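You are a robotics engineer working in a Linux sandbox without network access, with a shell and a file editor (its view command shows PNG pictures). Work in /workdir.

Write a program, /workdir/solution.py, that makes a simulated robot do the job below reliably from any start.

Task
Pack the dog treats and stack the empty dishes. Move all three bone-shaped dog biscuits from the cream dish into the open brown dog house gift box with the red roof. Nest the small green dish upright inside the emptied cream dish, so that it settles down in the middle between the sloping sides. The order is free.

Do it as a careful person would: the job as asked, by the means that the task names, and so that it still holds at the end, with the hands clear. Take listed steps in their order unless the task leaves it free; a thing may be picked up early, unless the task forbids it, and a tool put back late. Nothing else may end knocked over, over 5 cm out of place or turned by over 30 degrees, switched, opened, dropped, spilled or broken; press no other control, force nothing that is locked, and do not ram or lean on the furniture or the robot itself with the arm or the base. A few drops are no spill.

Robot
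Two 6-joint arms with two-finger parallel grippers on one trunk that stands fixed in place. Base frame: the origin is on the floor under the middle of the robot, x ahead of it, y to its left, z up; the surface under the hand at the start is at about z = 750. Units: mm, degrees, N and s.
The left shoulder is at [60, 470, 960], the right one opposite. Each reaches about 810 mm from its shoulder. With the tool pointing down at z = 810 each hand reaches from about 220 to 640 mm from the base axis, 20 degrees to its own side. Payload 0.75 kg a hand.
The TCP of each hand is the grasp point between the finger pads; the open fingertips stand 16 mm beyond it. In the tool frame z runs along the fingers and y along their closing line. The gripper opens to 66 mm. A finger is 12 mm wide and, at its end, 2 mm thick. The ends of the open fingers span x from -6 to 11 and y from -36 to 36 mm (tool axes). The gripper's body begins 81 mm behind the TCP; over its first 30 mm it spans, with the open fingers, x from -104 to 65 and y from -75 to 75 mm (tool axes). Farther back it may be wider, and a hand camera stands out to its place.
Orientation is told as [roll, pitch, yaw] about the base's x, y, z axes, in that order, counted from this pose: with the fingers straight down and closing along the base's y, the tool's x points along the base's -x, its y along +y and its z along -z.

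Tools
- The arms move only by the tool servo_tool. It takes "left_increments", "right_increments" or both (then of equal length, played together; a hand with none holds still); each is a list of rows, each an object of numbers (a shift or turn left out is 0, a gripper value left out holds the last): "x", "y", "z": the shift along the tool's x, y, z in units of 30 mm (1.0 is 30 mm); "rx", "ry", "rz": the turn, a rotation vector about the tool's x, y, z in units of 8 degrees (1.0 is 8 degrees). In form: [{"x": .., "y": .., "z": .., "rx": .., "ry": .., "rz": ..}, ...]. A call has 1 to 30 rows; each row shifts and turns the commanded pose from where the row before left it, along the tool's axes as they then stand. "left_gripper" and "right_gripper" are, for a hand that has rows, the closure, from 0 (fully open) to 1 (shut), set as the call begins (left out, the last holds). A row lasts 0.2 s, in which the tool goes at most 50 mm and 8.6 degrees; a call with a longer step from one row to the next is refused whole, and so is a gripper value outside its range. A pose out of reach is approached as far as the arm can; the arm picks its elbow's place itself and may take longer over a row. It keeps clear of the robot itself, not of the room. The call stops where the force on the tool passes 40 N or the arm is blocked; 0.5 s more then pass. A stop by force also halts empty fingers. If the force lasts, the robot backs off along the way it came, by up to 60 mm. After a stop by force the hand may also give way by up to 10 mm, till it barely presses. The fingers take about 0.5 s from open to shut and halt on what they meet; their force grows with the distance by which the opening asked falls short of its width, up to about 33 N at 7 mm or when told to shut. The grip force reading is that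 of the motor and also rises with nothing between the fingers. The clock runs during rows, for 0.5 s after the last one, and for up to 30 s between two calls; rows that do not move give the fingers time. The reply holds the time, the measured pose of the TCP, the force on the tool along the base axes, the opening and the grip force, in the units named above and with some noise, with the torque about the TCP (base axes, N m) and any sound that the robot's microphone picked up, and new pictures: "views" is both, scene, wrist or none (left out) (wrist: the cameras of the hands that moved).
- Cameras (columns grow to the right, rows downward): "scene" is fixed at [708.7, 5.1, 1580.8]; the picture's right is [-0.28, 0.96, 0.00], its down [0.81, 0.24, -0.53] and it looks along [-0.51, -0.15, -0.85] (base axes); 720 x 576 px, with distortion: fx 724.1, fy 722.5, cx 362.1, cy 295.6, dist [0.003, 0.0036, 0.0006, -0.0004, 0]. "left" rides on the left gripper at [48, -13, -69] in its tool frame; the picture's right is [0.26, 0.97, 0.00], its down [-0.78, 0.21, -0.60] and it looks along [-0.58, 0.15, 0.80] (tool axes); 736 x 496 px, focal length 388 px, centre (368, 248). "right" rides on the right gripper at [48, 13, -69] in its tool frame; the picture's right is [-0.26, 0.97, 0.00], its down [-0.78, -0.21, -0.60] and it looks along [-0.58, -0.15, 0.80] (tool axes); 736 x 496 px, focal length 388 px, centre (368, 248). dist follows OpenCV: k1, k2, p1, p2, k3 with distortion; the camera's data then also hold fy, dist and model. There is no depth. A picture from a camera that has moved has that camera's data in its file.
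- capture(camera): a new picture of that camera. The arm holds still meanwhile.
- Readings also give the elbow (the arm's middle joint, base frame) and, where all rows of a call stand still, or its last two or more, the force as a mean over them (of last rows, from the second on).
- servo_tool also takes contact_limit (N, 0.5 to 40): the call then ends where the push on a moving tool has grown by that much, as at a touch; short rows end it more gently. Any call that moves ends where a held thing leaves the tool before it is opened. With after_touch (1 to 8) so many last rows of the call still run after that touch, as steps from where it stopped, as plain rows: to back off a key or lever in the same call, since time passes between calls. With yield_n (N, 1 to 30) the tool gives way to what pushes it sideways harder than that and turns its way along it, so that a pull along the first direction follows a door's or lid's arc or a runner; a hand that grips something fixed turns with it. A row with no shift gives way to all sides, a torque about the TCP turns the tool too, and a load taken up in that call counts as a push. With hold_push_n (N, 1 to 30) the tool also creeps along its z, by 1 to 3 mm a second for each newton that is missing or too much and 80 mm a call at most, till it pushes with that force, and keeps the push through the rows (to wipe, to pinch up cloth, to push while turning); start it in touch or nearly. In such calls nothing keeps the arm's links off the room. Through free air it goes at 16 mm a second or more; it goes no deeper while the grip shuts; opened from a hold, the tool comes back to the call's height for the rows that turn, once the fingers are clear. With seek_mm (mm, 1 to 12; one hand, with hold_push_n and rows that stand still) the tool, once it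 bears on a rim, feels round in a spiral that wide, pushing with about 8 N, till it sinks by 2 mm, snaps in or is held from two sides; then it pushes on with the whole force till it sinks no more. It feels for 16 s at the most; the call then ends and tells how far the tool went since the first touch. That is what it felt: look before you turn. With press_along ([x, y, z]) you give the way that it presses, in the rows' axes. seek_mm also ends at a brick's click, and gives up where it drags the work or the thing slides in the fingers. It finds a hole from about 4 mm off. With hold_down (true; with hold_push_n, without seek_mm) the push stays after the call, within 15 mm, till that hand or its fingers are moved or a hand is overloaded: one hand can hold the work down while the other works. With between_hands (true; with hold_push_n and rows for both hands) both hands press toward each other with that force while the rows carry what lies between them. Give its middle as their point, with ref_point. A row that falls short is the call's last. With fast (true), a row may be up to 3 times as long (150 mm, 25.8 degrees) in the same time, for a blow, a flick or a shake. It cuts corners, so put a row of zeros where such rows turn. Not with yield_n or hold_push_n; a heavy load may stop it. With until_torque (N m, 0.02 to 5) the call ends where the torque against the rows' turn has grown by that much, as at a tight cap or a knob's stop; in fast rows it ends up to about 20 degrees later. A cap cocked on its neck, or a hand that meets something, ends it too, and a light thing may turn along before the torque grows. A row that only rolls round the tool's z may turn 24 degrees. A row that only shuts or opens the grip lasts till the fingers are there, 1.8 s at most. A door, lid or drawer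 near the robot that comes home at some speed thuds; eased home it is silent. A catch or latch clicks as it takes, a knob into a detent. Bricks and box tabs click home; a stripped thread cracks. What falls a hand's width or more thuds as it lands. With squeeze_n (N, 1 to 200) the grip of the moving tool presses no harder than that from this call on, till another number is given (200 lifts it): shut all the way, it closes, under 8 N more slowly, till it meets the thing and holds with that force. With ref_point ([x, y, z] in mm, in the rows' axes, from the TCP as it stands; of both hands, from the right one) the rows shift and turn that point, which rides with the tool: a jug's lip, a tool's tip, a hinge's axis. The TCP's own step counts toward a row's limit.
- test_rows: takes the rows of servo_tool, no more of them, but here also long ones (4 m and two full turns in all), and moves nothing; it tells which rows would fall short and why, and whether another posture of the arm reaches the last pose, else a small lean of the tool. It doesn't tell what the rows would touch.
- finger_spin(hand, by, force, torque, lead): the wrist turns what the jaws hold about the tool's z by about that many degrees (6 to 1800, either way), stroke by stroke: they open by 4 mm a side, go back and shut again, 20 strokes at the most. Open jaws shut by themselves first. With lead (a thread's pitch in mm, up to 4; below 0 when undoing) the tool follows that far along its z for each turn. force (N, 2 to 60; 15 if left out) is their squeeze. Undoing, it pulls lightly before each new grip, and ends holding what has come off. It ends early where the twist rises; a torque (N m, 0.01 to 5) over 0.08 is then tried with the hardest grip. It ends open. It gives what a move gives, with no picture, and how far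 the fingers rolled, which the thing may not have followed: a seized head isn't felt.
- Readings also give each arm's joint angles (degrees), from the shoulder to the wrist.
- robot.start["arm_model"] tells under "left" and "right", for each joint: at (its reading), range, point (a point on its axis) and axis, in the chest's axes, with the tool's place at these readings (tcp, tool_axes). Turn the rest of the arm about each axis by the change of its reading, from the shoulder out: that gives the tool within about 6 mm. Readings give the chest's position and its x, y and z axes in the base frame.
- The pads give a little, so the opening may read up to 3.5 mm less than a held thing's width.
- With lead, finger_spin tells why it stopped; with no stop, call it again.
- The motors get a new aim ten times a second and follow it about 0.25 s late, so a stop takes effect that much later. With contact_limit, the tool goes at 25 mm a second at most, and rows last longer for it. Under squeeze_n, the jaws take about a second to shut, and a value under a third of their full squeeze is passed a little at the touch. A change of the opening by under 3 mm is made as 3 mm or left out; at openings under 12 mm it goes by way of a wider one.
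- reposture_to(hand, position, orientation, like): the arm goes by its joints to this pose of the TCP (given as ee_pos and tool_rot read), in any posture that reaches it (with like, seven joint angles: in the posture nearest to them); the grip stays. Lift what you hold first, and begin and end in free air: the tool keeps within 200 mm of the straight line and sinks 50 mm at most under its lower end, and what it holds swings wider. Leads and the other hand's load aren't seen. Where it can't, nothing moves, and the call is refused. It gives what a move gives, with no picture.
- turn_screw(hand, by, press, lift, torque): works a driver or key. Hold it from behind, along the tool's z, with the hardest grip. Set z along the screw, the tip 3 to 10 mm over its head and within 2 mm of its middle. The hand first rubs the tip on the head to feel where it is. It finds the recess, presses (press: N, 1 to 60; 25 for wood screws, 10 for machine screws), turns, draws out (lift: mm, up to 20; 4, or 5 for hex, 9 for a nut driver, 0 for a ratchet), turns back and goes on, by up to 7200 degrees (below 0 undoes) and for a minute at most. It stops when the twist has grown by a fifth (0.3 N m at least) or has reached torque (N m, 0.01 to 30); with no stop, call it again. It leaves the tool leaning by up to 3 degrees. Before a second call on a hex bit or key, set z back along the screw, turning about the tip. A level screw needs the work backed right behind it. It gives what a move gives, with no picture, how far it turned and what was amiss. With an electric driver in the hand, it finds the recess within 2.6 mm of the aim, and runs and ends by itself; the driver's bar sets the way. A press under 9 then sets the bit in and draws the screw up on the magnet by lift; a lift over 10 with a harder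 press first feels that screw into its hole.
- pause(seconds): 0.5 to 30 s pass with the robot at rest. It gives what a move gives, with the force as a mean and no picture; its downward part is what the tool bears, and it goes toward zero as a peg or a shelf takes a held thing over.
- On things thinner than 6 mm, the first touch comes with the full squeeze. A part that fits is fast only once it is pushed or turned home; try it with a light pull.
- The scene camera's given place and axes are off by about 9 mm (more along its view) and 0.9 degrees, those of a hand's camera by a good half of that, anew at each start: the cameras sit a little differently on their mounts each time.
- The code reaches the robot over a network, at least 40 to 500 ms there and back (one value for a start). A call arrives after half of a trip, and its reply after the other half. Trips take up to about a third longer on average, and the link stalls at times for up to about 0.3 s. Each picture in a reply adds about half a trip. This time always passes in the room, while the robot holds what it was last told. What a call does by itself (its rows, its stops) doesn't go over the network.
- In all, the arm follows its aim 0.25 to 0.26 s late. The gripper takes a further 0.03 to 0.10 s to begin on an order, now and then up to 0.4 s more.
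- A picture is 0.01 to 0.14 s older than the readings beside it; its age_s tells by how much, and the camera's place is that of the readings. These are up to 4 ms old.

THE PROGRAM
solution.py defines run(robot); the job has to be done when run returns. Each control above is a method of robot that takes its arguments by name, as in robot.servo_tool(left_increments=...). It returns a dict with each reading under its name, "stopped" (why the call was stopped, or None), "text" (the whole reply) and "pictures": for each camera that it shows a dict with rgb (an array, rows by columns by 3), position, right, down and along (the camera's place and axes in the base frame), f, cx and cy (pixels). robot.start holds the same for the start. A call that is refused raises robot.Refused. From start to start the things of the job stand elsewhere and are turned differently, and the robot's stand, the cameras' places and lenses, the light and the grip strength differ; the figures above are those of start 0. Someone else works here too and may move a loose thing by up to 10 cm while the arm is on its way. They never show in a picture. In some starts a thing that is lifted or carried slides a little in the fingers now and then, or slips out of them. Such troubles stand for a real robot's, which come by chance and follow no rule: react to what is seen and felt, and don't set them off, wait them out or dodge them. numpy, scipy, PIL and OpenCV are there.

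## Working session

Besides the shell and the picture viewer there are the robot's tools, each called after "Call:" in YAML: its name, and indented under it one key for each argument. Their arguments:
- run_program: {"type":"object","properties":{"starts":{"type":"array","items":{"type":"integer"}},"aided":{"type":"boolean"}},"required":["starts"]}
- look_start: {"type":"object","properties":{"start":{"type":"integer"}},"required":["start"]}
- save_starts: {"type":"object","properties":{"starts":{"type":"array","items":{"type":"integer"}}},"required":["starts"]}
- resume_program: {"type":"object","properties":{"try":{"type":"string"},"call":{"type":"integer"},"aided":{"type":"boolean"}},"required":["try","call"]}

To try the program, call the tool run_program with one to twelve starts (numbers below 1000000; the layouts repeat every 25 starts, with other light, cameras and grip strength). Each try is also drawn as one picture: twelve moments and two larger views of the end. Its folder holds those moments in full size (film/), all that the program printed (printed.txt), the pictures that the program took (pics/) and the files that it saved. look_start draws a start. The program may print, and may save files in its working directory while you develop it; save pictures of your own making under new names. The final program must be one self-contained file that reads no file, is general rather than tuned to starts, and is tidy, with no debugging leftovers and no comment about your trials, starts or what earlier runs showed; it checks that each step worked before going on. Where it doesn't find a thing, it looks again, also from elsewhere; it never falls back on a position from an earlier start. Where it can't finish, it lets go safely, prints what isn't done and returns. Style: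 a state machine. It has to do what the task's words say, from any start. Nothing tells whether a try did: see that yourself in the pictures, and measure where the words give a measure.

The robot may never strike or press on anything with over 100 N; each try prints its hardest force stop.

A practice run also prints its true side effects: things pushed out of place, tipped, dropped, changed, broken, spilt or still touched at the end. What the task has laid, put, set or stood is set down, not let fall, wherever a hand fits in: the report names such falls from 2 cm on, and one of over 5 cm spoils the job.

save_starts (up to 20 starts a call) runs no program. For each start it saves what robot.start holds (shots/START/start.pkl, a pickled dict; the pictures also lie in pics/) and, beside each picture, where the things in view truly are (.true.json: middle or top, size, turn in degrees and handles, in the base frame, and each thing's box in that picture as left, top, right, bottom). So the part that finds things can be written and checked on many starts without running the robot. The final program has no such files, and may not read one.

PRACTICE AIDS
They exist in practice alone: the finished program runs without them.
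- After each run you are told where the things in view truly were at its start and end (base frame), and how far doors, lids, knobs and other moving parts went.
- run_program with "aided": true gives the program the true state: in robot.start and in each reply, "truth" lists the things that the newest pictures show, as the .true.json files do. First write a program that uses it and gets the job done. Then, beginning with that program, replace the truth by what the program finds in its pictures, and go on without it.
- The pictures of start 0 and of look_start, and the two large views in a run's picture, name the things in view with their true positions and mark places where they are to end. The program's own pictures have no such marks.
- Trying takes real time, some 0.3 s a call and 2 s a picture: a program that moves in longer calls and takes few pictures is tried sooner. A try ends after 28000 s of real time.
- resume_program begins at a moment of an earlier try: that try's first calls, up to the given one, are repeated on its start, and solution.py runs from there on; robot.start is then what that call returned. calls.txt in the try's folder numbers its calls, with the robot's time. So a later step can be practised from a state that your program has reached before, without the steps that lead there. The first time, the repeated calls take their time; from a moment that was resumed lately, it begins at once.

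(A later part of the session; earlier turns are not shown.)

```bash
cd /workdir && cat src/48_hand.py src/50_job.py
```

```text
# ---------------------------------------------------------------------------- the hands at work

class Hand(Arm):
    """An arm among the things on the table: it looks at them, closes in on them and holds them."""

    def __init__(self, robot, hand, table):
        super().__init__(robot, hand)
        self.table, self.things = table, table.things
        self.plan = self.way_out = self.gripped = None
        self.setbacks = 0

    # -- getting about

    def travel(self, goal, run_in=0.0, **options):
        """Go over the things to a pose, the last run_in along the fingers."""
        before = self.within_reach(backed(goal, run_in))
        way = np.concatenate([plan_way(self, before, self.table.obstacles()), line_between(before, goal)])
        self.follow(way, 90 if self.load or run_in else 140, **options)

    def park(self):
        if apart(self.pose, self.home) > 20:
            self.travel(self.home)

    def at_height(self, pose, height):
        """The pose, raised or lowered till the load is that high over the table."""
        bottom = apply(pose @ self.load.pose, self.load.shape.solid)[:, 2].min()
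        return shifted(pose, (TABLE_Z + height - bottom) * UP)

    def level_over(self, spot, height, like):
        """The pose, turned about like another, that holds the dish level at a height over a spot."""
        turns = np.arange(-60, 61, 4)
        dishes = frame((*place(spot)[:2], TABLE_Z), turn(z=yaw_of(like @ self.load.pose) + turns))
        low = dishes @ inverse(self.load.pose)
        strain = np.maximum(self.strain(low), self.strain(shifted(low, 45 * UP)))
        gap = gap_to_hand(low, self.opening, self.table.obstacles(CREAM))
        return shifted(low[np.argmin(excess(strain, 12) + 2 * excess(25, gap) + 0.4 * abs(turns))], height * UP)

    def carry_to(self, spot, height, like, **options):
        """Bring the dish to a height, and then level over a spot."""
        start = self.at_height(self.pose, height)
        across = plan_low_way(self, start, self.level_over(spot, height, like), self.table.obstacles(CREAM))
        self.follow(np.concatenate([line_between(self.pose, start), across]), 50, **options)

    def advance(self, standoff, speed=50, **options):
        """Join the line along which the fingers come to the planned pose, and follow it to a standoff."""
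        goal = self.plan.pose
        bend = backed(goal, 0.35 * standoff - 0.65 * place(inverse(goal) @ self.pose)[2])
        self.follow(lines_through(self.pose, bend, backed(goal, standoff)), speed, **options)

    def arrive(self):
        """The last stretch, in two parts so that the second mends the first's error."""
        self.advance(11)
        self.advance(0, 25)
        if length(place(self.pose) - place(self.plan.pose)) > 6.5:
            raise Setback("something is in the way of the fingers")

    def withdraw(self, **options):
        way_out, self.way_out = self.way_out, None
        if way_out is not None:
            self.follow(line_between(self.pose, way_out), 50, **options)

    def close_in(self, thing, relocate, *standoffs):
        """Stop at each standoff before the planned pose, and let the plan follow the thing as seen from there."""
        relative, opening = inverse(thing) @ self.plan.pose, None if self.load else self.plan.opening
        self.travel(backed(self.plan.pose, standoffs[0]), 30, look="wrist", opening=opening)
        for standoff in standoffs:
            for looks in range(3):
                if length(place(self.pose) - place(backed(self.plan.pose, standoff))) > 6:
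                    self.advance(standoff, look="wrist")
                elif looks:
                    break
                thing = relocate(thing)
                self.plan = self.plan._replace(pose=thing @ relative)
                self.way_out = backed(self.plan.pose, standoffs[0])
        return thing

    # -- looking

    def look_at(self, points, like=None, look="wrist"):
        self.travel(plan_look(self, points, self.pose if like is None else like, self.table.obstacles()), look=look)

    def spot(self, shape, near, radius=140):
        """Find the box or a dish in the newest picture and note its pose; gives the sighting, or None."""
        view, table = self.view(), self.table
        tilt = 4.0 if not self.levelled else 10.0 if table.may_lean(shape, near) else 1.5
        found = find(view, shape, place(near), radius, (15, 15, 8, tilt, tilt, 15))
        if not found or found[0].support < 0.6:
            return None
        seen = found[0].pose
        if shape is BOX:
            self.things[BOX], self.levelled = self.level_by(seen), True
        else:
            self.things[shape] = seen if table.may_lean(shape, seen) else table.standing(view, shape, seen)
        return found[0]

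    def inspect(self, shape, like=None):
        """Look at the box or a dish from above, till it is seen whole or where it was expected."""
        table = self.table
        for _ in range(3):
            expected = self.things[shape]
            self.look_at(apply(expected, shape.landmarks), like, look="both")
            seen, scene = self.spot(shape, expected), table.scene(self.reply)
            if seen:
                table.align(scene, shape)
            table.watch(scene, [each for each in self.things if not (seen and each is shape)])
            if seen and (seen.shown > 0.9 or apart(expected, self.things[shape]) < 25):
                return self.things[shape]
            if self.things[shape] is expected:
                break
        table.dismissed.append((shape, self.things.pop(shape)))
        raise Lost(f"the {shape.name} is not where it was expected", expected)

    def see_again(self, shape, tilt=1.5):
        """Note the pose of the box or a dish in a picture taken from close by; False if it isn't there."""
        expected = self.things[shape]
        seen = find_again(self.view(), shape, expected, (6, 6, 3, tilt, tilt, 3), ring(10, 0, 6))
        if seen is None or differs(shape, expected, seen, 25):
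            return False
        self.things[shape] = seen
        return True

    def relocate(self, shape, tilt=1.5):
        if not self.see_again(shape, tilt):
            raise Setback(f"the {shape.name} is no longer where it was")
        return self.things[shape]

    def relocate_biscuit(self, expected):
        """The pose of a biscuit seen from close by. The dish that it lies in shows how far the hand has drifted."""
        dish, leeway = self.table.dish_under(expected), 22
        before = self.things.get(dish)
        if dish and self.see_again(dish):
            expected, leeway = shifted(expected, place(self.things[dish]) - place(before)), 8
        found = self.table.find_biscuits(self.view(), place(expected), leeway + 4, height_doubt=4.0)
        found = [BISCUIT.nearest_twin(pose, expected) for pose in found]
        misses = [apart(pose, expected) + 0.2 * abs(turn_between(expected, pose)[2]) for pose in found]
        if min(misses, default=np.inf) > leeway:
            raise Setback("the biscuit is no longer where it was")
        return found[np.argmin(misses)]

    # -- holding

    def grip(self, shape, pose, squeeze):
        self.send(rests=7, opening=0, squeeze_n=squeeze)
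        self.load = self.gripped = Load(shape, inverse(self.plan.pose) @ pose)
        self.things.pop(shape, None)

    def let_go(self, opening):
        """Open the fingers. The dish is then taken to stand where it was last held."""
        if self.load.shape is GREEN:
            self.things[GREEN] = upright(*place(self.pose @ self.load.pose)[:2])
        self.load = None
        self.send(rests=4, opening=opening)

    def has_lost_load(self):
        return "left the tool" in (self.reply["stopped"] or "") or self.opening < self.load.shape.LEAST_OPENING

    def measure_load(self):
        """See how the held thing sits in the fingers, in which it may have slid; False if it isn't seen there."""
        shape, held = self.gripped
        slides = shape.REACH * np.array([[0.8], [-0.8], [1.6], [2.4]]) * axes(self.pose)[:, 2]
        seen = find_again(self.view(with_load=True), shape, self.pose @ held, (4, 4, 4, 7, 7, 7), slides)
        if seen is None or abs(shape.gap_to(apply(inverse(seen) @ self.pose, (PAD_X, 0, TIP_Z - 4)))) > 9:
            return False
        self.load = Load(shape, inverse(self.pose) @ seen)
        return True

    def pinch_depth(self):
        """How far below the held dish's rim the fingertips reach."""
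        return GREEN.height - apply(inverse(self.load.pose), (PAD_X, 0, TIP_Z))[2]

    def set_down(self, goal):
        """Lower the load straight to a pose in which it rests, open the fingers and draw them out."""
        self.way_out = self.pose
        try:
            self.follow(line_between(self.pose, shifted(goal, 10 * UP)), 40)
            self.follow(line_between(self.pose, goal), 20)
        except Setback:
            if self.has_lost_load() or length(place(self.pose) - place(goal)) > 15:
                raise
        self.way_out = backed(self.pose, 45)
        self.let_go(self.opening + 8)
        self.withdraw()


# ---------------------------------------------------------------------------- the job

BISCUIT_COUNT, BISCUIT_SQUEEZE, FULL_SQUEEZE = 3, 12, 200
# The green dish is carried low over the table, and lifted just over the cream dish's rim.
CARRY_HEIGHT, CROSSING_HEIGHT = 24.0, CREAM.height + 9
# A thing is set down by aiming this far below what it is to stand on.
PRESS = 1.5
# Places that the hands look at when something is missing.
SEARCH_PLACES = [upright(x, y) for x in (290, 420, 550) for y in (-320, -190, -60, 70, 200)]


class Job:
    """The state machine. Each state is a method that returns the next state, or None at the end."""

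    STEPS_ALLOWED, SETBACKS_ALLOWED, STEPS_TO_GIVE_UP = 160, 16, 10

    def __init__(self, robot):
        self.robot, self.table = robot, Table(robot)
        self.things = self.table.things
        self.hands = [Hand(robot, hand, self.table) for hand in ("right", "left")]
        self.hand = self.hands[0]
        self.target = self.nest_pose = self.nested = None
        self.packed = self.nestings = 0
        self.unsearched, self.giving_up = list(SEARCH_PLACES), False

    def run(self):
        state, steps_left, setbacks = self.begin, self.STEPS_ALLOWED, 0
        while state and steps_left:
            try:
                state = state()
            except (Setback, self.robot.Refused) as setback:
                print(f"Setback: {setback}")
                if isinstance(setback, Lost):
                    self.search_from(setback.last_seen)
                self.hand.setbacks += 1
                state, setbacks = self.recover, setbacks + 1
            steps_left -= 1
            if state and not self.giving_up and (not steps_left or setbacks > self.SETBACKS_ALLOWED):
                state, steps_left, self.giving_up = self.recover, self.STEPS_TO_GIVE_UP, True
        self.report()

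    def report(self):
        missing = max(BISCUIT_COUNT - self.packed, len(self.table.biscuits))
        if self.table.biscuits:
            print(f"Not done: {missing} of the biscuits still to be packed.")
        elif missing:
            print(f"Not confirmed: {missing} of the biscuits not seen to go into the box, and not found outside it.")
        if not self.is_nested():
            print("Not done: the green dish is not nested in the cream dish.")
        elif not missing:
            print("Done: the biscuits are in the box and the green dish is nested in the cream dish.")

    def is_nested(self):
        """Whether the dishes have been seen nested, and not been seen elsewhere since."""
        return self.nested is not None and all(self.things.get(dish) is pose for dish, pose in self.nested.items())

    def search_from(self, pose):
        """Set up a search that begins at the cream dish and then spreads from a pose."""
        self.unsearched = sorted(SEARCH_PLACES, key=lambda other: apart(other, pose))
        if CREAM in self.things:
            self.unsearched.insert(0, self.things[CREAM])

    def use_easiest(self, costs):
        """Take the hand for which a step costs least. One at work is kept on, unless it keeps failing."""
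        def dislike(hand):
            at_work = hand is self.hand and hand.levelled
            return costs[hand] + 100 * excess(costs[hand], TOO_COSTLY) + 30 * excess(hand.setbacks, 2) - 15 * at_work

        easiest, other = sorted(self.hands, key=dislike)
        other.park()
        self.hand = easiest
        return easiest

    # -- finding out what to do

    def begin(self):
        self.table.survey(self.robot.start)
        return self.choose if len(self.things) == 3 and self.table.biscuits else self.survey

    def survey(self):
        """Get the hands out of the way and see what is where."""
        self.hand.park()
        for hand in self.hands:
            hand.park()
        self.table.survey(all_packed=self.packed >= BISCUIT_COUNT)
        return self.choose

    def choose(self):
        if self.giving_up:
            return None
        if self.unsearched and (len(self.things) < 3 or self.packed < BISCUIT_COUNT and not self.table.biscuits):
            return self.search
        if self.table.biscuits and BOX in self.things:
            return self.reach_biscuit
        if any(self.table.dish_under(pose) for pose in self.table.biscuits):
            return None
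        if GREEN in self.things and CREAM in self.things and not self.is_nested():
            return self.check_dishes
        return self.survey if apart(self.hand.pose, self.hand.home) > 20 else None

    def search(self):
        """Look for what is missing at the next place, with the nearer hand's camera."""
        at = self.unsearched.pop(0)
        hand = self.use_easiest({hand: apart(hand.home, at) / 15 for hand in self.hands})
        hand.look_at(place(at) + ring(85, 0, 12), look="both")
        missing = [shape for shape in (BOX, CREAM, GREEN) if shape not in self.things and not hand.spot(shape, at)]
        self.table.watch(self.table.scene(hand.reply), missing)
        self.table.update_biscuits(hand.view(), at, 110)
        return self.choose

    # -- the biscuits

    def plan_packing(self, hand, biscuit):
        pick = plan_pick(hand, biscuit, self.table.obstacles())
        held = inverse(pick.pose) @ biscuit
        return pick, plan_release(hand, self.things[BOX], held, BISCUIT.width_along(held), self.table.obstacles(BOX))

    def reach_biscuit(self):
        table = self.table
        expected = next(filter(table.dish_under, table.biscuits), table.biscuits[0])
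        plans = {hand: self.plan_packing(hand, expected) for hand in self.hands}
        hand = self.use_easiest({hand: pick.cost + release.cost for hand, (pick, release) in plans.items()})
        pick, release = plans[hand]
        if release.cost > TOO_COSTLY:
            raise Setback("the box is out of reach")
        around, dish = expected, table.dish_under(expected)
        if dish:
            table.forget_biscuits(self.things[dish], dish.radius + 20)
        if not hand.levelled:
            hand.inspect(BOX, release.pose)
        if dish:
            around = hand.inspect(dish, pick.pose)
        else:
            hand.look_at(place(expected) + ring(50, 0, 12), pick.pose)
        found = table.update_biscuits(hand.view(), around, 80)
        if not found:
            table.dismissed.append((BISCUIT, expected))
            raise Lost("there is no biscuit where one was expected", expected)

        def plan_for(biscuit):
            others = [apply(other, BISCUIT.solid) for other in found if other is not biscuit]
            return plan_pick(hand, biscuit, np.concatenate([table.obstacles(), *others])), biscuit

        hand.plan, biscuit = min(map(plan_for, found), key=lambda option: option[0].cost)
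        if hand.plan.cost > TOO_COSTLY:
            table.dismissed.append((BISCUIT, expected))
            raise Setback("there is no safe grip on the biscuit")
        self.target = hand.close_in(biscuit, hand.relocate_biscuit, 45)
        table.forget_biscuits(biscuit, 1)
        return self.take_biscuit

    def take_biscuit(self):
        hand = self.hand
        hand.arrive()
        hand.grip(BISCUIT, self.target, BISCUIT_SQUEEZE)
        hand.withdraw(look="wrist")
        if hand.has_lost_load():
            raise Setback("the fingers closed on nothing")
        if not hand.measure_load() and abs(hand.opening - BISCUIT.width_along(hand.load.pose)) > 5:
            return self.put_down
        return self.reach_box

    def find_box(self):
        self.hand.inspect(BOX)
        self.hand.measure_load()
        return self.reach_box

    def reach_box(self):
        hand, held = self.hand, self.hand.load.pose
        hand.plan = plan_release(hand, self.things[BOX], held, hand.opening + 1.5, self.table.obstacles(BOX))
        if hand.plan.cost > TOO_COSTLY:
            return self.put_down

        def relocate(_):
            hand.measure_load()
            if length(apply(hand.load.pose, BISCUIT.solid) - apply(held, BISCUIT.solid)).max() > 4.5:
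                raise Setback("the biscuit has slid in the fingers")
            return hand.relocate(BOX)

        over_roof = (BOX.TOP + 12 - lowest(hand.plan.pose, hand.load)) / -hand.plan.pose[2, 2]
        hand.close_in(self.things[BOX], relocate, np.clip(over_roof, 45, 110), 22)
        return self.release_biscuit

    def release_biscuit(self):
        hand = self.hand
        hand.arrive()
        if hand.has_lost_load():
            raise Setback("the biscuit has slipped out")
        hand.let_go(hand.plan.opening)
        self.search_from(self.things[BOX])
        hand.withdraw(look="wrist")
        strays = self.table.find_biscuits(hand.view(), place(hand.relocate(BOX)), BESIDE_BOX)
        if not all(map(self.table.is_accounted_for, strays)):
            raise Setback("a biscuit lies beside the box")
        self.packed, hand.setbacks = self.packed + 1, 0
        return self.choose if self.table.biscuits and self.packed < BISCUIT_COUNT else self.survey

    # -- the dishes

    def plan_nesting(self, hand):
        nest = upright(*place(self.things[CREAM])[:2], TABLE_Z + CREAM.floor)
        return plan_pinch(hand, self.things[GREEN], nest, self.table.obstacles(GREEN))

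    def check_dishes(self):
        """See whether the green dish sits in the middle of the cream dish, or else whether that is empty."""
        plans = {hand: self.plan_nesting(hand) for hand in self.hands}
        hand = self.use_easiest({hand: pinch.cost for hand, (pinch, _) in plans.items()})
        if not hand.levelled and BOX in self.things:
            hand.inspect(BOX)
        cream = hand.inspect(CREAM, plans[hand][1])
        if hand.spot(GREEN, cream, 30) and apart(self.things[GREEN], cream) < min(4 + 1.5 * self.nestings, 9):
            self.nested = {dish: self.things[dish] for dish in (GREEN, CREAM)}
            return self.survey
        return self.choose if self.table.update_biscuits(hand.view(), cream, 45) else self.reach_dish

    def reach_dish(self):
        hand = self.hand
        green = hand.inspect(GREEN, self.plan_nesting(hand)[0].pose)
        hand.plan, self.nest_pose = self.plan_nesting(hand)
        if hand.plan.cost > TOO_COSTLY:
            raise Setback("there is no safe grip on the green dish")
        tilt = 5.0 if self.table.may_lean(GREEN, green) else 1.5
        self.target = hand.close_in(green, lambda _: hand.relocate(GREEN, tilt), 45)
        return self.take_dish

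    def take_dish(self):
        hand = self.hand
        hand.arrive()
        hand.grip(GREEN, self.target, FULL_SQUEEZE)
        if not self.table.may_lean(GREEN, self.target):
            hand.rise += self.table.floor_under(self.target, [CREAM]) - place(self.target)[2]
        hand.way_out = hand.at_height(hand.pose, max(CARRY_HEIGHT, lowest(hand.pose, hand.load) + 8))
        hand.withdraw(look="wrist")
        self.check_dish_grip()
        return self.carry_dish

    def check_dish_grip(self):
        hand = self.hand
        if not hand.measure_load():
            raise Setback("the green dish is not in the fingers")
        if hand.pinch_depth() < 7:
            raise Setback("the green dish has slid too far in the fingers")

    def carry_dish(self):
        """Bring the green dish up to the side of the cream dish, and see that this still stands there."""
        hand, table, cream = self.hand, self.table, self.things[CREAM]
        goal = hand.level_over(cream, CARRY_HEIGHT, self.nest_pose)
        way = plan_low_way(hand, hand.pose, goal, table.obstacles(CREAM))
        way = way[:np.argmax(apart(way @ hand.load.pose, cream) < GREEN.radius + CREAM.radius + 14)]
        if len(way) < 2:
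            return self.centre_dish
        hand.follow(way, 60, look="both")
        self.target = hand.pose @ hand.load.pose
        table.watch(table.scene(hand.reply), (BOX, CREAM))
        self.check_dish_grip()
        return self.centre_dish if self.things[CREAM] is cream else self.carry_dish

    def centre_dish(self):
        """Lift the green dish over the rim and hold it above the middle."""
        hand, table = self.hand, self.table
        for _ in range(3):
            hand.carry_to(self.things[CREAM], CROSSING_HEIGHT, self.nest_pose, look="both")
            if not hand.measure_load():
                raise Setback("the green dish is not in the fingers")
            table.watch(table.scene(hand.reply), [CREAM])
            self.things[CREAM] = table.standing(hand.view(), CREAM, hand.relocate(CREAM, 0.5))
            if apart(hand.pose @ hand.load.pose, self.things[CREAM]) < 5:
                break
        return self.set_dish

    def set_dish(self):
        self.hand.set_down(self.hand.level_over(self.things[CREAM], CREAM.floor - PRESS, self.hand.pose))
        self.nestings += 1
        return self.check_dishes

    # -- after a setback

    def recover(self):
        """Get clear of whatever the hand was at, and go on with what it holds or else from the start."""
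        hand = self.hand
        if hand.load and hand.has_lost_load():
            self.search_from(hand.pose)
            self.table.dismissed.clear()
            hand.let_go(hand.opening + 8)
        hand.withdraw()
        if hand.load is None:
            return self.survey
        if hand.load.shape is BISCUIT and BOX in self.things and not self.giving_up:
            return self.find_box
        return self.put_down

    def put_down(self):
        """Set the load on a free part of the table, near the last place at which it was safe."""
        hand, table = self.hand, self.table
        if hand.load.shape is GREEN:
            spot = table.free_spot(self.target, GREEN.radius)
            if apart(hand.pose @ hand.load.pose, spot) > 10:
                hand.carry_to(spot, CROSSING_HEIGHT, hand.plan.pose)
            goal = hand.level_over(spot, -PRESS, hand.pose)
        else:
            spot = table.free_spot(self.target, BISCUIT.LENGTH)
            goal = hand.at_height(spot @ frame(rotation=DOWN), -PRESS)
            hand.travel(shifted(goal, 40 * UP))
        hand.set_down(goal)
        table.dismissed.clear()
        self.search_from(spot)
        return self.survey


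def run(robot):
    Job(robot).run()
```

Call:
run_program:
  starts: [500,501,502,503,504,505,506,507,508,509,510,511]

```text
start 500: the program ran to its end; ended at 191 s after 60 calls; force stops 0; side effects: none; picture: runs/022_start500/film.png
truly, at the start (base frame, mm): dog biscuit middle [278.0, 4.0, 761.0], turned -87.0 degrees; dog house gift box middle [491.0, -55.0, 794.0], turned 12.0 degrees; dog biscuit middle [300.0, 0.0, 761.0], turned -94.0 degrees; dog biscuit middle [322.0, -4.0, 761.0], turned -88.0 degrees; bead dish middle [321.0, -293.0, 765.0], turned -139.0 degrees; treat dish middle [300.0, 0.0, 766.0], turned -90.0 degrees; gift box roof middle [487.0, -34.0, 850.0], turned to 200.0 degrees (shut 0.0, open 200.0); small acrylic block middle [536.0, -320.0, 762.0], turned -85.0 degrees; white card scrap middle [533.0, -189.0, 750.0], its own corners [[491.0, -135.0, 750.0], [491.0, -243.0, 750.0], [575.0, -244.0, 750.0], [575.0, -136.0, 750.0]], 100% lying open; stamping platform lid middle [495.0, 240.0, 764.0], turned to -0.3 degrees (shut 0.0, open 180.0); stamping platform middle [499.0, 240.0, 759.0], turned -90.0 degrees; woof word stamp middle [515.0, 235.0, 760.0], turned 90.0 degrees; dog stamp middle [622.0, -301.0, 769.0], turned -90.0 degrees; large acrylic block middle [623.0, -303.0, 758.0], turned 90.0 degrees; black ink pad middle [630.0, -403.0, 760.0], turned -109.0 degrees; black ink pad lid middle [630.0, -403.0, 755.0], turned -109.0 degrees
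truly, at the end (base frame, mm): dog biscuit middle [497.0, -67.0, 764.0], turned -165.0 degrees; dog house gift box middle [491.0, -55.0, 794.0], turned 12.0 degrees; dog biscuit middle [497.0, -73.0, 773.0], turned -170.0 degrees; bead dish middle [301.0, 13.0, 772.0], turned 157.0 degrees; treat dish middle [302.0, 12.0, 766.0], turned -90.0 degrees; cream card middle [440.0, 430.0, 750.0], its own corners [[399.0, 480.0, 750.0], [407.0, 375.0, 750.0], [481.0, 380.0, 750.0], [473.0, 485.0, 750.0]], 100% lying open; stamp scrubbing pad middle [470.0, -610.0, 757.0], turned -90.0 degrees; small acrylic block middle [536.0, -320.0, 762.0], turned -85.0 degrees; stamping platform lid middle [495.0, 240.0, 764.0], turned to -0.3 degrees (shut 0.0, open 180.0); stamping platform middle [499.0, 240.0, 759.0], turned -90.0 degrees; woof word stamp middle [515.0, 235.0, 760.0], turned 90.0 degrees; black ink pad middle [630.0, -403.0, 760.0], turned -109.0 degrees; dog stamp middle [622.0, -301.0, 769.0], turned -90.0 degrees; stamp case lid middle [619.0, -615.0, 766.0], turned to -0.0 degrees (shut 0.0, open 178.0); large acrylic block middle [623.0, -303.0, 758.0], turned 90.0 degrees; white card scrap middle [533.0, -189.0, 750.0], its own corners [[491.0, -135.0, 750.0], [491.0, -243.0, 750.0], [575.0, -244.0, 750.0], [575.0, -136.0, 750.0]], 100% lying open
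truly, parts that move: gift box roof turns from 0 (shut) to 200 (open) degrees: 200 at the start, 200 to 200 on the way, 200 at the end; stamping platform lid turns from 0 (shut) to 180 (open) degrees: -0.3 at the start, -0.3 to -0.3 on the way, -0.3 at the end; stamp case lid turns from 0 (shut) to 178 (open) degrees: -0 at the start, -0 to -0 on the way, -0 at the end
Done: the biscuits are in the box and the green dish is nested in the cream dish.

start 501: the program ran to its end; ended at 198 s after 61 calls; force stops 0; side effects: none; picture: runs/022_start501/film.png
truly, at the start (base frame, mm): dog biscuit middle [378.0, -46.0, 761.0], turned -87.0 degrees; dog house gift box middle [542.0, -132.0, 794.0], turned 157.0 degrees; dog biscuit middle [400.0, -50.0, 761.0], turned -94.0 degrees; dog biscuit middle [422.0, -54.0, 761.0], turned -88.0 degrees; bead dish middle [458.0, -255.0, 765.0], turned -87.0 degrees; treat dish middle [400.0, -50.0, 766.0], turned -90.0 degrees; gift box roof middle [533.0, -152.0, 850.0], turned to 200.0 degrees (shut 0.0, open 200.0); stamping platform lid middle [595.0, 190.0, 764.0], turned to -0.3 degrees (shut 0.0, open 180.0); white card scrap middle [633.0, -239.0, 750.0], its own corners [[591.0, -185.0, 750.0], [591.0, -293.0, 750.0], [675.0, -294.0, 750.0], [675.0, -186.0, 750.0]], 100% lying open; stamping platform middle [599.0, 190.0, 759.0], turned -90.0 degrees; woof word stamp middle [615.0, 185.0, 760.0], turned 90.0 degrees; small acrylic block middle [636.0, -370.0, 762.0], turned -85.0 degrees
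truly, at the end (base frame, mm): dog biscuit middle [547.0, -112.0, 755.0], turned -26.0 degrees; dog house gift box middle [542.0, -132.0, 794.0], turned 157.0 degrees; dog biscuit middle [543.0, -111.0, 764.0], turned 162.0 degrees; dog biscuit middle [542.0, -111.0, 773.0], turned 156.0 degrees; bead dish middle [404.0, -41.0, 772.0], turned -102.0 degrees; treat dish middle [400.0, -42.0, 766.0], turned -90.0 degrees; gift box roof middle [533.0, -152.0, 850.0], turned to 200.0 degrees (shut 0.0, open 200.0); small acrylic block middle [636.0, -370.0, 762.0], turned -85.0 degrees; stamp scrubbing pad middle [570.0, -660.0, 757.0], turned -90.0 degrees
truly, parts that move: gift box roof turns from 0 (shut) to 200 (open) degrees: 200 at the start, 200 to 200 on the way, 200 at the end; stamping platform lid turns from 0 (shut) to 180 (open) degrees: -0.3 at the start, -0.3 to -0.3 on the way, -0.3 at the end
Done: the biscuits are in the box and the green dish is nested in the cream dish.

start 502: the program ran to its end; ended at 192 s after 66 calls; force stops 0; side effects: none; picture: runs/022_start502/film.png
truly, at the start (base frame, mm): dog biscuit middle [328.0, -46.0, 761.0], turned -87.0 degrees; dog house gift box middle [531.0, -38.0, 794.0], turned -136.0 degrees; dog biscuit middle [350.0, -50.0, 761.0], turned -94.0 degrees; dog biscuit middle [372.0, -54.0, 761.0], turned -88.0 degrees; bead dish middle [343.0, -317.0, 765.0], turned 76.0 degrees; treat dish middle [350.0, -50.0, 766.0], turned -90.0 degrees; gift box roof middle [546.0, -53.0, 850.0], turned to 200.0 degrees (shut 0.0, open 200.0); stamping platform lid middle [545.0, 190.0, 764.0], turned to -0.3 degrees (shut 0.0, open 180.0); stamping platform middle [549.0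, 190.0, 759.0], turned -90.0 degrees; woof word stamp middle [565.0, 185.0, 760.0], turned 90.0 degrees
truly, at the end (base frame, mm): dog house gift box middle [531.0, -38.0, 794.0], turned -136.0 degrees; bead dish middle [354.0, -36.0, 772.0], turned 97.0 degrees; treat dish middle [351.0, -37.0, 766.0], turned -88.0 degrees; cream card middle [490.0, 380.0, 750.0], its own corners [[450.0, 430.0, 750.0], [457.0, 325.0, 750.0], [531.0, 330.0, 750.0], [523.0, 435.0, 750.0]], 100% lying open; small acrylic block middle [586.0, -370.0, 762.0], turned -85.0 degrees; stamp scrubbing pad middle [520.0, -660.0, 757.0], turned -90.0 degrees; stamping platform lid middle [545.0, 190.0, 764.0], turned to -0.3 degrees (shut 0.0, open 180.0); white card scrap middle [583.0, -240.0, 750.0], its own corners [[541.0, -185.0, 750.0], [541.0, -293.0, 750.0], [625.0, -294.0, 750.0], [625.0, -186.0, 750.0]], 100% lying open
truly, parts that move: gift box roof turns from 0 (shut) to 200 (open) degrees: 200 at the start, 200 to 200 on the way, 200 at the end; stamping platform lid turns from 0 (shut) to 180 (open) degrees: -0.3 at the start, -0.3 to -0.3 on the way, -0.3 at the end
Done: the biscuits are in the box and the green dish is nested in the cream dish.

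start 503: the program ran to its end; ended at 185 s after 65 calls; force stops 0; side effects: none; picture: runs/022_start503/film.png
truly, at the start (base frame, mm): dog biscuit middle [378.0, 4.0, 761.0], turned -87.0 degrees; dog house gift box middle [568.0, 10.0, 794.0], turned -15.0 degrees; dog biscuit middle [400.0, 0.0, 761.0], turned -94.0 degrees; dog biscuit middle [422.0, -4.0, 761.0], turned -88.0 degrees; bead dish middle [395.0, -257.0, 765.0], turned 100.0 degrees; treat dish middle [400.0, 0.0, 766.0], turned -90.0 degrees; gift box roof middle [573.0, 31.0, 850.0], turned to 200.0 degrees (shut 0.0, open 200.0); white card scrap middle [633.0, -190.0, 750.0], its own corners [[591.0, -135.0, 750.0], [591.0, -243.0, 750.0], [675.0, -244.0, 750.0], [675.0, -136.0, 750.0]], 100% lying open; stamping platform lid middle [595.0, 240.0, 764.0], turned to -0.3 degrees (shut 0.0, open 180.0); small acrylic block middle [636.0, -320.0, 762.0], turned -85.0 degrees; stamping platform middle [599.0, 240.0, 759.0], turned -90.0 degrees; woof word stamp middle [615.0, 235.0, 760.0], turned 90.0 degrees; dog stamp middle [722.0, -302.0, 769.0], turned -90.0 degrees
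truly, at the end (base frame, mm): dog biscuit middle [567.0, -1.0, 755.0], turned 163.0 degrees; dog house gift box middle [568.0, 10.0, 794.0], turned -15.0 degrees; dog biscuit middle [560.0, -15.0, 759.0], turned 164.0 degrees; dog biscuit middle [571.0, 23.0, 755.0], turned -177.0 degrees; bead dish middle [399.0, 9.0, 772.0], turned 137.0 degrees; treat dish middle [398.0, 7.0, 766.0], turned -91.0 degrees; cream card middle [540.0, 430.0, 750.0], its own corners [[500.0, 480.0, 750.0], [507.0, 375.0, 750.0], [581.0, 380.0, 750.0], [573.0, 485.0, 750.0]], 100% lying open; kraft card middle [550.0, 560.0, 750.0], its own corners [[518.0, 615.0, 750.0], [509.0, 511.0, 750.0], [582.0, 504.0, 750.0], [592.0, 609.0, 750.0]], 100% lying open; stamp scrubbing pad middle [570.0, -610.0, 757.0], turned -90.0 degrees; small acrylic block middle [636.0, -320.0, 762.0], turned -85.0 degrees
truly, parts that move: gift box roof turns from 0 (shut) to 200 (open) degrees: 200 at the start, 200 to 200 on the way, 200 at the end; stamping platform lid turns from 0 (shut) to 180 (open) degrees: -0.3 at the start, -0.3 to -0.3 on the way, -0.3 at the end
Done: the biscuits are in the box and the green dish is nested in the cream dish.

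start 504: the program ran to its end; ended at 175 s after 60 calls; force stops 0; side effects: none; picture: runs/022_start504/film.png
truly, at the start (base frame, mm): dog biscuit middle [328.0, 54.0, 761.0], turned -87.0 degrees; dog house gift box middle [566.0, 46.0, 794.0], turned 164.0 degrees; dog biscuit middle [350.0, 50.0, 761.0], turned -94.0 degrees; dog biscuit middle [372.0, 46.0, 761.0], turned -88.0 degrees; bead dish middle [367.0, -222.0, 765.0], turned 61.0 degrees; treat dish middle [350.0, 50.0, 766.0], turned -90.0 degrees; gift box roof middle [560.0, 25.0, 850.0], turned to 200.0 degrees (shut 0.0, open 200.0); white card scrap middle [583.0, -139.0, 750.0], its own corners [[541.0, -85.0, 750.0], [541.0, -193.0, 750.0], [625.0, -194.0, 750.0], [625.0, -86.0, 750.0]], 100% lying open; small acrylic block middle [586.0, -270.0, 762.0], turned -85.0 degrees
truly, at the end (base frame, mm): dog biscuit middle [578.0, 60.0, 764.0], turned -17.0 degrees; dog house gift box middle [565.0, 46.0, 794.0], turned 165.0 degrees; dog biscuit middle [580.0, 55.0, 773.0], turned -26.0 degrees; bead dish middle [349.0, 48.0, 772.0], turned 93.0 degrees; treat dish middle [347.0, 48.0, 766.0], turned -89.0 degrees; stamp scrubbing pad middle [520.0, -560.0, 757.0], turned -90.0 degrees; stamping platform lid middle [545.0, 290.0, 764.0], turned to -0.3 degrees (shut 0.0, open 180.0); stamping platform middle [549.0, 290.0, 759.0], turned -90.0 degrees; woof word stamp middle [565.0, 285.0, 760.0], turned 90.0 degrees; small acrylic block middle [586.0, -270.0, 762.0], turned -85.0 degrees
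truly, parts that move: gift box roof turns from 0 (shut) to 200 (open) degrees: 200 at the start, 200 to 200 on the way, 200 at the end; stamping platform lid turns from 0 (shut) to 180 (open) degrees: -0.3 at the start, -0.3 to -0.3 on the way, -0.3 at the end
Done: the biscuits are in the box and the green dish is nested in the cream dish.

start 505: the program ran to its end; ended at 177 s after 61 calls; force stops 0; side effects: none; picture: runs/022_start505/film.png
truly, at the start (base frame, mm): dog biscuit middle [328.0, 4.0, 761.0], turned -87.0 degrees; dog house gift box middle [507.0, 74.0, 794.0], turned 72.0 degrees; dog biscuit middle [350.0, 0.0, 761.0], turned -94.0 degrees; dog biscuit middle [372.0, -4.0, 761.0], turned -88.0 degrees; bead dish middle [355.0, -279.0, 765.0], turned 31.0 degrees; treat dish middle [350.0, 0.0, 766.0], turned -90.0 degrees; gift box roof middle [486.0, 80.0, 850.0], turned to 200.0 degrees (shut 0.0, open 200.0); white card scrap middle [583.0, -190.0, 750.0], its own corners [[541.0, -135.0, 750.0], [541.0, -243.0, 750.0], [625.0, -244.0, 750.0], [625.0, -136.0, 750.0]], 100% lying open; small acrylic block middle [586.0, -320.0, 762.0], turned -85.0 degrees; dog stamp middle [672.0, -302.0, 769.0], turned -90.0 degrees; large acrylic block middle [673.0, -303.0, 758.0], turned 90.0 degrees; stamping platform lid middle [545.0, 240.0, 764.0], turned to -0.3 degrees (shut 0.0, open 180.0); stamping platform middle [549.0, 240.0, 759.0], turned -90.0 degrees; woof word stamp middle [565.0, 235.0, 760.0], turned 90.0 degrees
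truly, at the end (base frame, mm): dog house gift box middle [507.0, 74.0, 794.0], turned 72.0 degrees; dog biscuit middle [528.0, 73.0, 773.0], turned 79.0 degrees; bead dish middle [352.0, -4.0, 772.0], turned 75.0 degrees; treat dish middle [350.0, -4.0, 766.0], turned -87.0 degrees; stamp scrubbing pad middle [520.0, -610.0, 757.0], turned -90.0 degrees; small acrylic block middle [586.0, -320.0, 762.0], turned -85.0 degrees; stamping platform lid middle [545.0, 240.0, 764.0], turned to -0.3 degrees (shut 0.0, open 180.0); stamping platform middle [549.0, 240.0, 759.0], turned -90.0 degrees; woof word stamp middle [565.0, 235.0, 760.0], turned 90.0 degrees
truly, parts that move: gift box roof turns from 0 (shut) to 200 (open) degrees: 200 at the start, 200 to 200 on the way, 200 at the end; stamping platform lid turns from 0 (shut) to 180 (open) degrees: -0.3 at the start, -0.3 to -0.3 on the way, -0.3 at the end
Done: the biscuits are in the box and the green dish is nested in the cream dish.

start 506: the program ran to its end; ended at 207 s after 65 calls; force stops 0; side effects: none; picture: runs/022_start506/film.png
truly, at the start (base frame, mm): dog biscuit middle [328.0, -46.0, 761.0], turned -87.0 degrees; dog house gift box middle [658.0, -72.0, 794.0], turned 86.0 degrees; dog biscuit middle [350.0, -50.0, 761.0], turned -94.0 degrees; dog biscuit middle [372.0, -54.0, 761.0], turned -88.0 degrees; bead dish middle [290.0, -254.0, 765.0], turned 22.0 degrees; treat dish middle [350.0, -50.0, 766.0], turned -90.0 degrees; stamping platform lid middle [545.0, 190.0, 764.0], turned to -0.3 degrees (shut 0.0, open 180.0); gift box roof middle [636.0, -71.0, 850.0], turned to 200.0 degrees (shut 0.0, open 200.0); stamping platform middle [549.0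, 190.0, 759.0], turned -90.0 degrees; woof word stamp middle [565.0, 185.0, 760.0], turned 90.0 degrees; white card scrap middle [583.0, -240.0, 750.0], its own corners [[541.0, -185.0, 750.0], [541.0, -293.0, 750.0], [625.0, -294.0, 750.0], [625.0, -186.0, 750.0]], 100% lying open; small acrylic block middle [586.0, -370.0, 762.0], turned -85.0 degrees; cream card middle [490.0, 380.0, 750.0], its own corners [[450.0, 430.0, 750.0], [457.0, 325.0, 750.0], [531.0, 330.0, 750.0], [523.0, 435.0, 750.0]], 100% lying open
truly, at the end (base frame, mm): dog biscuit middle [684.0, -74.0, 755.0], turned -95.0 degrees; dog house gift box middle [658.0, -72.0, 794.0], turned 86.0 degrees; dog biscuit middle [662.0, -75.0, 759.0], turned -71.0 degrees; dog biscuit middle [683.0, -81.0, 764.0], turned -91.0 degrees; bead dish middle [354.0, -57.0, 772.0], turned 50.0 degrees; treat dish middle [352.0, -56.0, 766.0], turned -88.0 degrees; cream card middle [490.0, 380.0, 750.0], its own corners [[450.0, 430.0, 750.0], [457.0, 325.0, 750.0], [531.0, 330.0, 750.0], [523.0, 435.0, 750.0]], 100% lying open; kraft card middle [500.0, 510.0, 750.0], its own corners [[468.0, 565.0, 750.0], [459.0, 461.0, 750.0], [532.0, 454.0, 750.0], [542.0, 559.0, 750.0]], 100% lying open; small acrylic block middle [586.0, -370.0, 762.0], turned -85.0 degrees; stamp scrubbing pad middle [520.0, -660.0, 757.0], turned -90.0 degrees; blue card blank middle [650.0, 460.0, 750.0], its own corners [[572.0, 562.0, 750.0], [580.0, 352.0, 750.0], [728.0, 357.0, 750.0], [720.0, 567.0, 750.0]], 100% lying open; white card scrap middle [583.0, -240.0, 750.0], its own corners [[541.0, -185.0, 750.0], [541.0, -293.0, 750.0], [625.0, -294.0, 750.0], [625.0, -186.0, 750.0]], 100% lying open
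truly, parts that move: stamping platform lid turns from 0 (shut) to 180 (open) degrees: -0.3 at the start, -0.3 to -0.3 on the way, -0.3 at the end; gift box roof turns from 0 (shut) to 200 (open) degrees: 200 at the start, 200 to 200 on the way, 200 at the end
Setback: the fingers closed on nothing
Done: the biscuits are in the box and the green dish is nested in the cream dish.

start 507: the program ran to its end; ended at 154 s after 56 calls; force stops 0; side effects: none; picture: runs/022_start507/film.png
truly, at the start (base frame, mm): dog biscuit middle [328.0, 4.0, 761.0], turned -87.0 degrees; dog house gift box middle [522.0, -28.0, 794.0], turned -83.0 degrees; dog biscuit middle [350.0, 0.0, 761.0], turned -94.0 degrees; dog biscuit middle [372.0, -4.0, 761.0], turned -88.0 degrees; bead dish middle [304.0, -161.0, 765.0], turned 104.0 degrees; treat dish middle [350.0, 0.0, 766.0], turned -90.0 degrees; gift box roof middle [544.0, -25.0, 850.0], turned to 200.0 degrees (shut 0.0, open 200.0); stamping platform lid middle [545.0, 240.0, 764.0], turned to -0.3 degrees (shut 0.0, open 180.0); stamping platform middle [549.0, 240.0, 759.0], turned -90.0 degrees; woof word stamp middle [565.0, 235.0, 760.0], turned 90.0 degrees; white card scrap middle [583.0, -189.0, 750.0], its own corners [[541.0, -135.0, 750.0], [541.0, -243.0, 750.0], [625.0, -244.0, 750.0], [625.0, -136.0, 750.0]], 100% lying open; small acrylic block middle [586.0, -320.0, 762.0], turned -85.0 degrees; cream card middle [490.0, 430.0, 750.0], its own corners [[449.0, 480.0, 750.0], [457.0, 375.0, 750.0], [531.0, 380.0, 750.0], [523.0, 485.0, 750.0]], 100% lying open; dog stamp middle [672.0, -301.0, 769.0], turned -90.0 degrees
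truly, at the end (base frame, mm): dog biscuit middle [502.0, -28.0, 764.0], turned -86.0 degrees; dog house gift box middle [522.0, -28.0, 794.0], turned -83.0 degrees; dog biscuit middle [506.0, -28.0, 755.0], turned -82.0 degrees; dog biscuit middle [503.0, -28.0, 773.0], turned -86.0 degrees; bead dish middle [349.0, 12.0, 772.0], turned 177.0 degrees; treat dish middle [350.0, 13.0, 766.0], turned -88.0 degrees; cream card middle [490.0, 430.0, 750.0], its own corners [[449.0, 480.0, 750.0], [457.0, 375.0, 750.0], [531.0, 380.0, 750.0], [523.0, 485.0, 750.0]], 100% lying open; kraft card middle [500.0, 560.0, 750.0], its own corners [[468.0, 616.0, 750.0], [459.0, 511.0, 750.0], [532.0, 504.0, 750.0], [541.0, 609.0, 750.0]], 100% lying open; stamp scrubbing pad middle [520.0, -610.0, 757.0], turned -90.0 degrees; small acrylic block middle [586.0, -320.0, 762.0], turned -85.0 degrees; stamping platform lid middle [545.0, 240.0, 764.0], turned to -0.3 degrees (shut 0.0, open 180.0); stamping platform middle [549.0, 240.0, 759.0], turned -90.0 degrees; woof word stamp middle [565.0, 235.0, 760.0], turned 90.0 degrees
truly, parts that move: gift box roof turns from 0 (shut) to 200 (open) degrees: 200 at the start, 200 to 200 on the way, 200 at the end; stamping platform lid turns from 0 (shut) to 180 (open) degrees: -0.3 at the start, -0.3 to -0.3 on the way, -0.3 at the end
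Done: the biscuits are in the box and the green dish is nested in the cream dish.

start 508: the program ran to its end; ended at 167 s after 58 calls; force stops 0; side effects: none; picture: runs/022_start508/film.png
truly, at the start (base frame, mm): dog biscuit middle [328.0, 4.0, 761.0], turned -87.0 degrees; dog house gift box middle [555.0, -36.0, 794.0], turned -137.0 degrees; dog biscuit middle [350.0, 0.0, 761.0], turned -94.0 degrees; dog biscuit middle [372.0, -4.0, 761.0], turned -88.0 degrees; bead dish middle [325.0, -296.0, 765.0], turned 82.0 degrees; treat dish middle [350.0, 0.0, 766.0], turned -90.0 degrees; gift box roof middle [570.0, -51.0, 850.0], turned to 200.0 degrees (shut 0.0, open 200.0); stamping platform lid middle [545.0, 240.0, 764.0], turned to -0.3 degrees (shut 0.0, open 180.0); stamping platform middle [549.0, 240.0, 759.0], turned -90.0 degrees; woof word stamp middle [565.0, 235.0, 760.0], turned 90.0 degrees
truly, at the end (base frame, mm): dog biscuit middle [532.0, -14.0, 759.0], turned -136.0 degrees; dog house gift box middle [555.0, -34.0, 794.0], turned -136.0 degrees; dog biscuit middle [566.0, -51.0, 755.0], turned -136.0 degrees; bead dish middle [347.0, 1.0, 772.0], turned 133.0 degrees; treat dish middle [347.0, 1.0, 766.0], turned -87.0 degrees; stamp scrubbing pad middle [520.0, -610.0, 757.0], turned -90.0 degrees; small acrylic block middle [586.0, -320.0, 762.0], turned -85.0 degrees; stamping platform lid middle [545.0, 240.0, 764.0], turned to -0.3 degrees (shut 0.0, open 180.0); stamping platform middle [549.0, 240.0, 759.0], turned -90.0 degrees; woof word stamp middle [565.0, 235.0, 760.0], turned 90.0 degrees
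truly, parts that move: gift box roof turns from 0 (shut) to 200 (open) degrees: 200 at the start, 200 to 200 on the way, 200 at the end; stamping platform lid turns from 0 (shut) to 180 (open) degrees: -0.3 at the start, -0.3 to -0.3 on the way, -0.3 at the end
Done: the biscuits are in the box and the green dish is nested in the cream dish.

start 509: the program ran to its end; ended at 198 s after 63 calls; force stops 0; side effects: none; picture: runs/022_start509/film.png
truly, at the start (base frame, mm): dog biscuit middle [278.0, 54.0, 761.0], turned -87.0 degrees; dog house gift box middle [628.0, 89.0, 794.0], turned -1.0 degrees; dog biscuit middle [300.0, 50.0, 761.0], turned -94.0 degrees; dog biscuit middle [322.0, 46.0, 761.0], turned -88.0 degrees; bead dish middle [280.0, -221.0, 765.0], turned -36.0 degrees; treat dish middle [300.0, 50.0, 766.0], turned -90.0 degrees; stamping platform lid middle [495.0, 290.0, 764.0], turned to -0.3 degrees (shut 0.0, open 180.0); stamping platform middle [499.0, 290.0, 759.0], turned -90.0 degrees; woof word stamp middle [515.0, 285.0, 760.0], turned 90.0 degrees; gift box roof middle [628.0, 111.0, 850.0], turned to 200.0 degrees (shut 0.0, open 200.0); cream card middle [440.0, 480.0, 750.0], its own corners [[400.0, 530.0, 750.0], [407.0, 425.0, 750.0], [481.0, 430.0, 750.0], [473.0, 535.0, 750.0]], 100% lying open; kraft card offcut middle [675.0, 210.0, 750.0], its own corners [[681.0, 250.0, 750.0], [638.0, 195.0, 750.0], [669.0, 170.0, 750.0], [712.0, 225.0, 750.0]], 100% lying open; white card scrap middle [533.0, -140.0, 750.0], its own corners [[491.0, -85.0, 750.0], [491.0, -193.0, 750.0], [575.0, -194.0, 750.0], [575.0, -86.0, 750.0]], 100% lying open
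truly, at the end (base frame, mm): dog house gift box middle [628.0, 89.0, 794.0], turned -1.0 degrees; bead dish middle [302.0, 52.0, 772.0], turned -45.0 degrees; treat dish middle [300.0, 52.0, 766.0], turned -91.0 degrees; cream card middle [440.0, 480.0, 750.0], its own corners [[400.0, 530.0, 750.0], [407.0, 425.0, 750.0], [481.0, 430.0, 750.0], [473.0, 535.0, 750.0]], 100% lying open; stamp scrubbing pad middle [470.0, -560.0, 757.0], turned -90.0 degrees; kraft card middle [450.0, 610.0, 750.0], its own corners [[418.0, 665.0, 750.0], [409.0, 561.0, 750.0], [482.0, 554.0, 750.0], [492.0, 659.0, 750.0]], 100% lying open; stamping platform lid middle [495.0, 290.0, 764.0], turned to -0.3 degrees (shut 0.0, open 180.0); stamping platform middle [499.0, 290.0, 759.0], turned -90.0 degrees; woof word stamp middle [515.0, 285.0, 760.0], turned 90.0 degrees; small acrylic block middle [536.0, -270.0, 762.0], turned -85.0 degrees; stamp case lid middle [619.0, -565.0, 766.0], turned to -0.0 degrees (shut 0.0, open 178.0); blue card blank middle [600.0, 560.0, 750.0], its own corners [[523.0, 662.0, 750.0], [530.0, 452.0, 750.0], [678.0, 458.0, 750.0], [670.0, 667.0, 750.0]], 100% lying open; black ink pad middle [629.0, -354.0, 760.0], turned -109.0 degrees; stamp case middle [617.0, -565.0, 754.0], turned -90.0 degrees; bone stamp middle [640.0, -523.0, 756.0], turned -90.0 degrees
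truly, parts that move: stamping platform lid turns from 0 (shut) to 180 (open) degrees: -0.3 at the start, -0.3 to -0.3 on the way, -0.3 at the end; gift box roof turns from 0 (shut) to 200 (open) degrees: 200 at the start, 200 to 200 on the way, 200 at the end; stamp case lid turns from 0 (shut) to 178 (open) degrees: -0 at the start, -0 to -0 on the way, -0 at the end
Done: the biscuits are in the box and the green dish is nested in the cream dish.

start 510: the program ran to its end; ended at 179 s after 59 calls; force stops 0; side effects: none; picture: runs/022_start510/film.png
truly, at the start (base frame, mm): dog biscuit middle [328.0, 54.0, 761.0], turned -87.0 degrees; dog house gift box middle [537.0, 77.0, 794.0], turned 24.0 degrees; dog biscuit middle [350.0, 50.0, 761.0], turned -94.0 degrees; dog biscuit middle [372.0, 46.0, 761.0], turned -88.0 degrees; bead dish middle [337.0, -154.0, 765.0], turned -143.0 degrees; treat dish middle [350.0, 50.0, 766.0], turned -90.0 degrees; gift box roof middle [528.0, 97.0, 850.0], turned to 200.0 degrees (shut 0.0, open 200.0); stamping platform lid middle [545.0, 290.0, 764.0], turned to -0.3 degrees (shut 0.0, open 180.0); stamping platform middle [549.0, 290.0, 759.0], turned -90.0 degrees; woof word stamp middle [565.0, 285.0, 760.0], turned 90.0 degrees; white card scrap middle [583.0, -140.0, 750.0], its own corners [[541.0, -85.0, 750.0], [541.0, -193.0, 750.0], [625.0, -194.0, 750.0], [625.0, -86.0, 750.0]], 100% lying open
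truly, at the end (base frame, mm): dog house gift box middle [537.0, 77.0, 794.0], turned 24.0 degrees; dog biscuit middle [542.0, 59.0, 773.0], turned -153.0 degrees; bead dish middle [344.0, 49.0, 772.0], turned -54.0 degrees; treat dish middle [350.0, 50.0, 766.0], turned -90.0 degrees; cream card middle [490.0, 480.0, 750.0], its own corners [[450.0, 530.0, 750.0], [457.0, 425.0, 750.0], [531.0, 430.0, 750.0], [523.0, 535.0, 750.0]], 100% lying open; stamp scrubbing pad middle [520.0, -560.0, 757.0], turned -90.0 degrees; kraft card middle [500.0, 610.0, 750.0], its own corners [[468.0, 665.0, 750.0], [459.0, 561.0, 750.0], [532.0, 554.0, 750.0], [542.0, 659.0, 750.0]], 100% lying open; stamping platform lid middle [545.0, 290.0, 764.0], turned to -0.3 degrees (shut 0.0, open 180.0); stamping platform middle [549.0, 290.0, 759.0], turned -90.0 degrees; woof word stamp middle [565.0, 285.0, 760.0], turned 90.0 degrees; small acrylic block middle [586.0, -270.0, 762.0], turned -85.0 degrees
truly, parts that move: gift box roof turns from 0 (shut) to 200 (open) degrees: 200 at the start, 200 to 200 on the way, 200 at the end; stamping platform lid turns from 0 (shut) to 180 (open) degrees: -0.3 at the start, -0.3 to -0.3 on the way, -0.3 at the end
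Done: the biscuits are in the box and the green dish is nested in the cream dish.

start 511: the program ran to its end; ended at 160 s after 58 calls; force stops 0; side effects: none; picture: runs/022_start511/film.png
truly, at the start (base frame, mm): dog biscuit middle [278.0, 54.0, 761.0], turned -87.0 degrees; dog house gift box middle [435.0, -25.0, 794.0], turned -142.0 degrees; dog biscuit middle [300.0, 50.0, 761.0], turned -94.0 degrees; dog biscuit middle [322.0, 46.0, 761.0], turned -88.0 degrees; bead dish middle [243.0, -220.0, 765.0], turned 127.0 degrees; treat dish middle [300.0, 50.0, 766.0], turned -90.0 degrees; gift box roof middle [448.0, -42.0, 850.0], turned to 200.0 degrees (shut 0.0, open 200.0); white card scrap middle [533.0, -139.0, 750.0], its own corners [[491.0, -85.0, 750.0], [491.0, -193.0, 750.0], [575.0, -194.0, 750.0], [575.0, -86.0, 750.0]], 100% lying open; small acrylic block middle [536.0, -270.0, 762.0], turned -85.0 degrees; dog stamp middle [622.0, -251.0, 769.0], turned -90.0 degrees; stamping platform lid middle [495.0, 290.0, 764.0], turned to -0.3 degrees (shut 0.0, open 180.0); large acrylic block middle [623.0, -253.0, 758.0], turned 90.0 degrees; stamping platform middle [499.0, 290.0, 759.0], turned -90.0 degrees; woof word stamp middle [515.0, 285.0, 760.0], turned 90.0 degrees; black ink pad middle [630.0, -353.0, 760.0], turned -109.0 degrees
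truly, at the end (base frame, mm): dog house gift box middle [435.0, -25.0, 794.0], turned -142.0 degrees; dog biscuit middle [420.0, -9.0, 764.0], turned -134.0 degrees; dog biscuit middle [423.0, -11.0, 773.0], turned -138.0 degrees; bead dish middle [299.0, 52.0, 772.0], turned 55.0 degrees; treat dish middle [299.0, 50.0, 766.0], turned -92.0 degrees; cream card middle [440.0, 480.0, 750.0], its own corners [[399.0, 530.0, 750.0], [407.0, 425.0, 750.0], [481.0, 430.0, 750.0], [473.0, 535.0, 750.0]], 100% lying open; stamp scrubbing pad middle [470.0, -560.0, 757.0], turned -90.0 degrees; stamping platform lid middle [495.0, 290.0, 764.0], turned to -0.3 degrees (shut 0.0, open 180.0); stamping platform middle [499.0, 290.0, 759.0], turned -90.0 degrees; woof word stamp middle [515.0, 285.0, 760.0], turned 90.0 degrees; small acrylic block middle [536.0, -270.0, 762.0], turned -85.0 degrees; stamp case lid middle [619.0, -565.0, 766.0], turned to -0.0 degrees (shut 0.0, open 178.0); black ink pad middle [630.0, -353.0, 760.0], turned -109.0 degrees; stamp case middle [617.0, -565.0, 754.0], turned -90.0 degrees; black ink pad lid middle [630.0, -353.0, 755.0], turned -109.0 degrees; bone stamp middle [640.0, -523.0, 756.0], turned -90.0 degrees
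truly, parts that move: gift box roof turns from 0 (shut) to 200 (open) degrees: 200 at the start, 200 to 200 on the way, 200 at the end; stamping platform lid turns from 0 (shut) to 180 (open) degrees: -0.3 at the start, -0.3 to -0.3 on the way, -0.3 at the end; stamp case lid turns from 0 (shut) to 178 (open) degrees: -0 at the start, -0 to -0 on the way, -0 at the end
Done: the biscuits are in the box and the green dish is nested in the cream dish.
```

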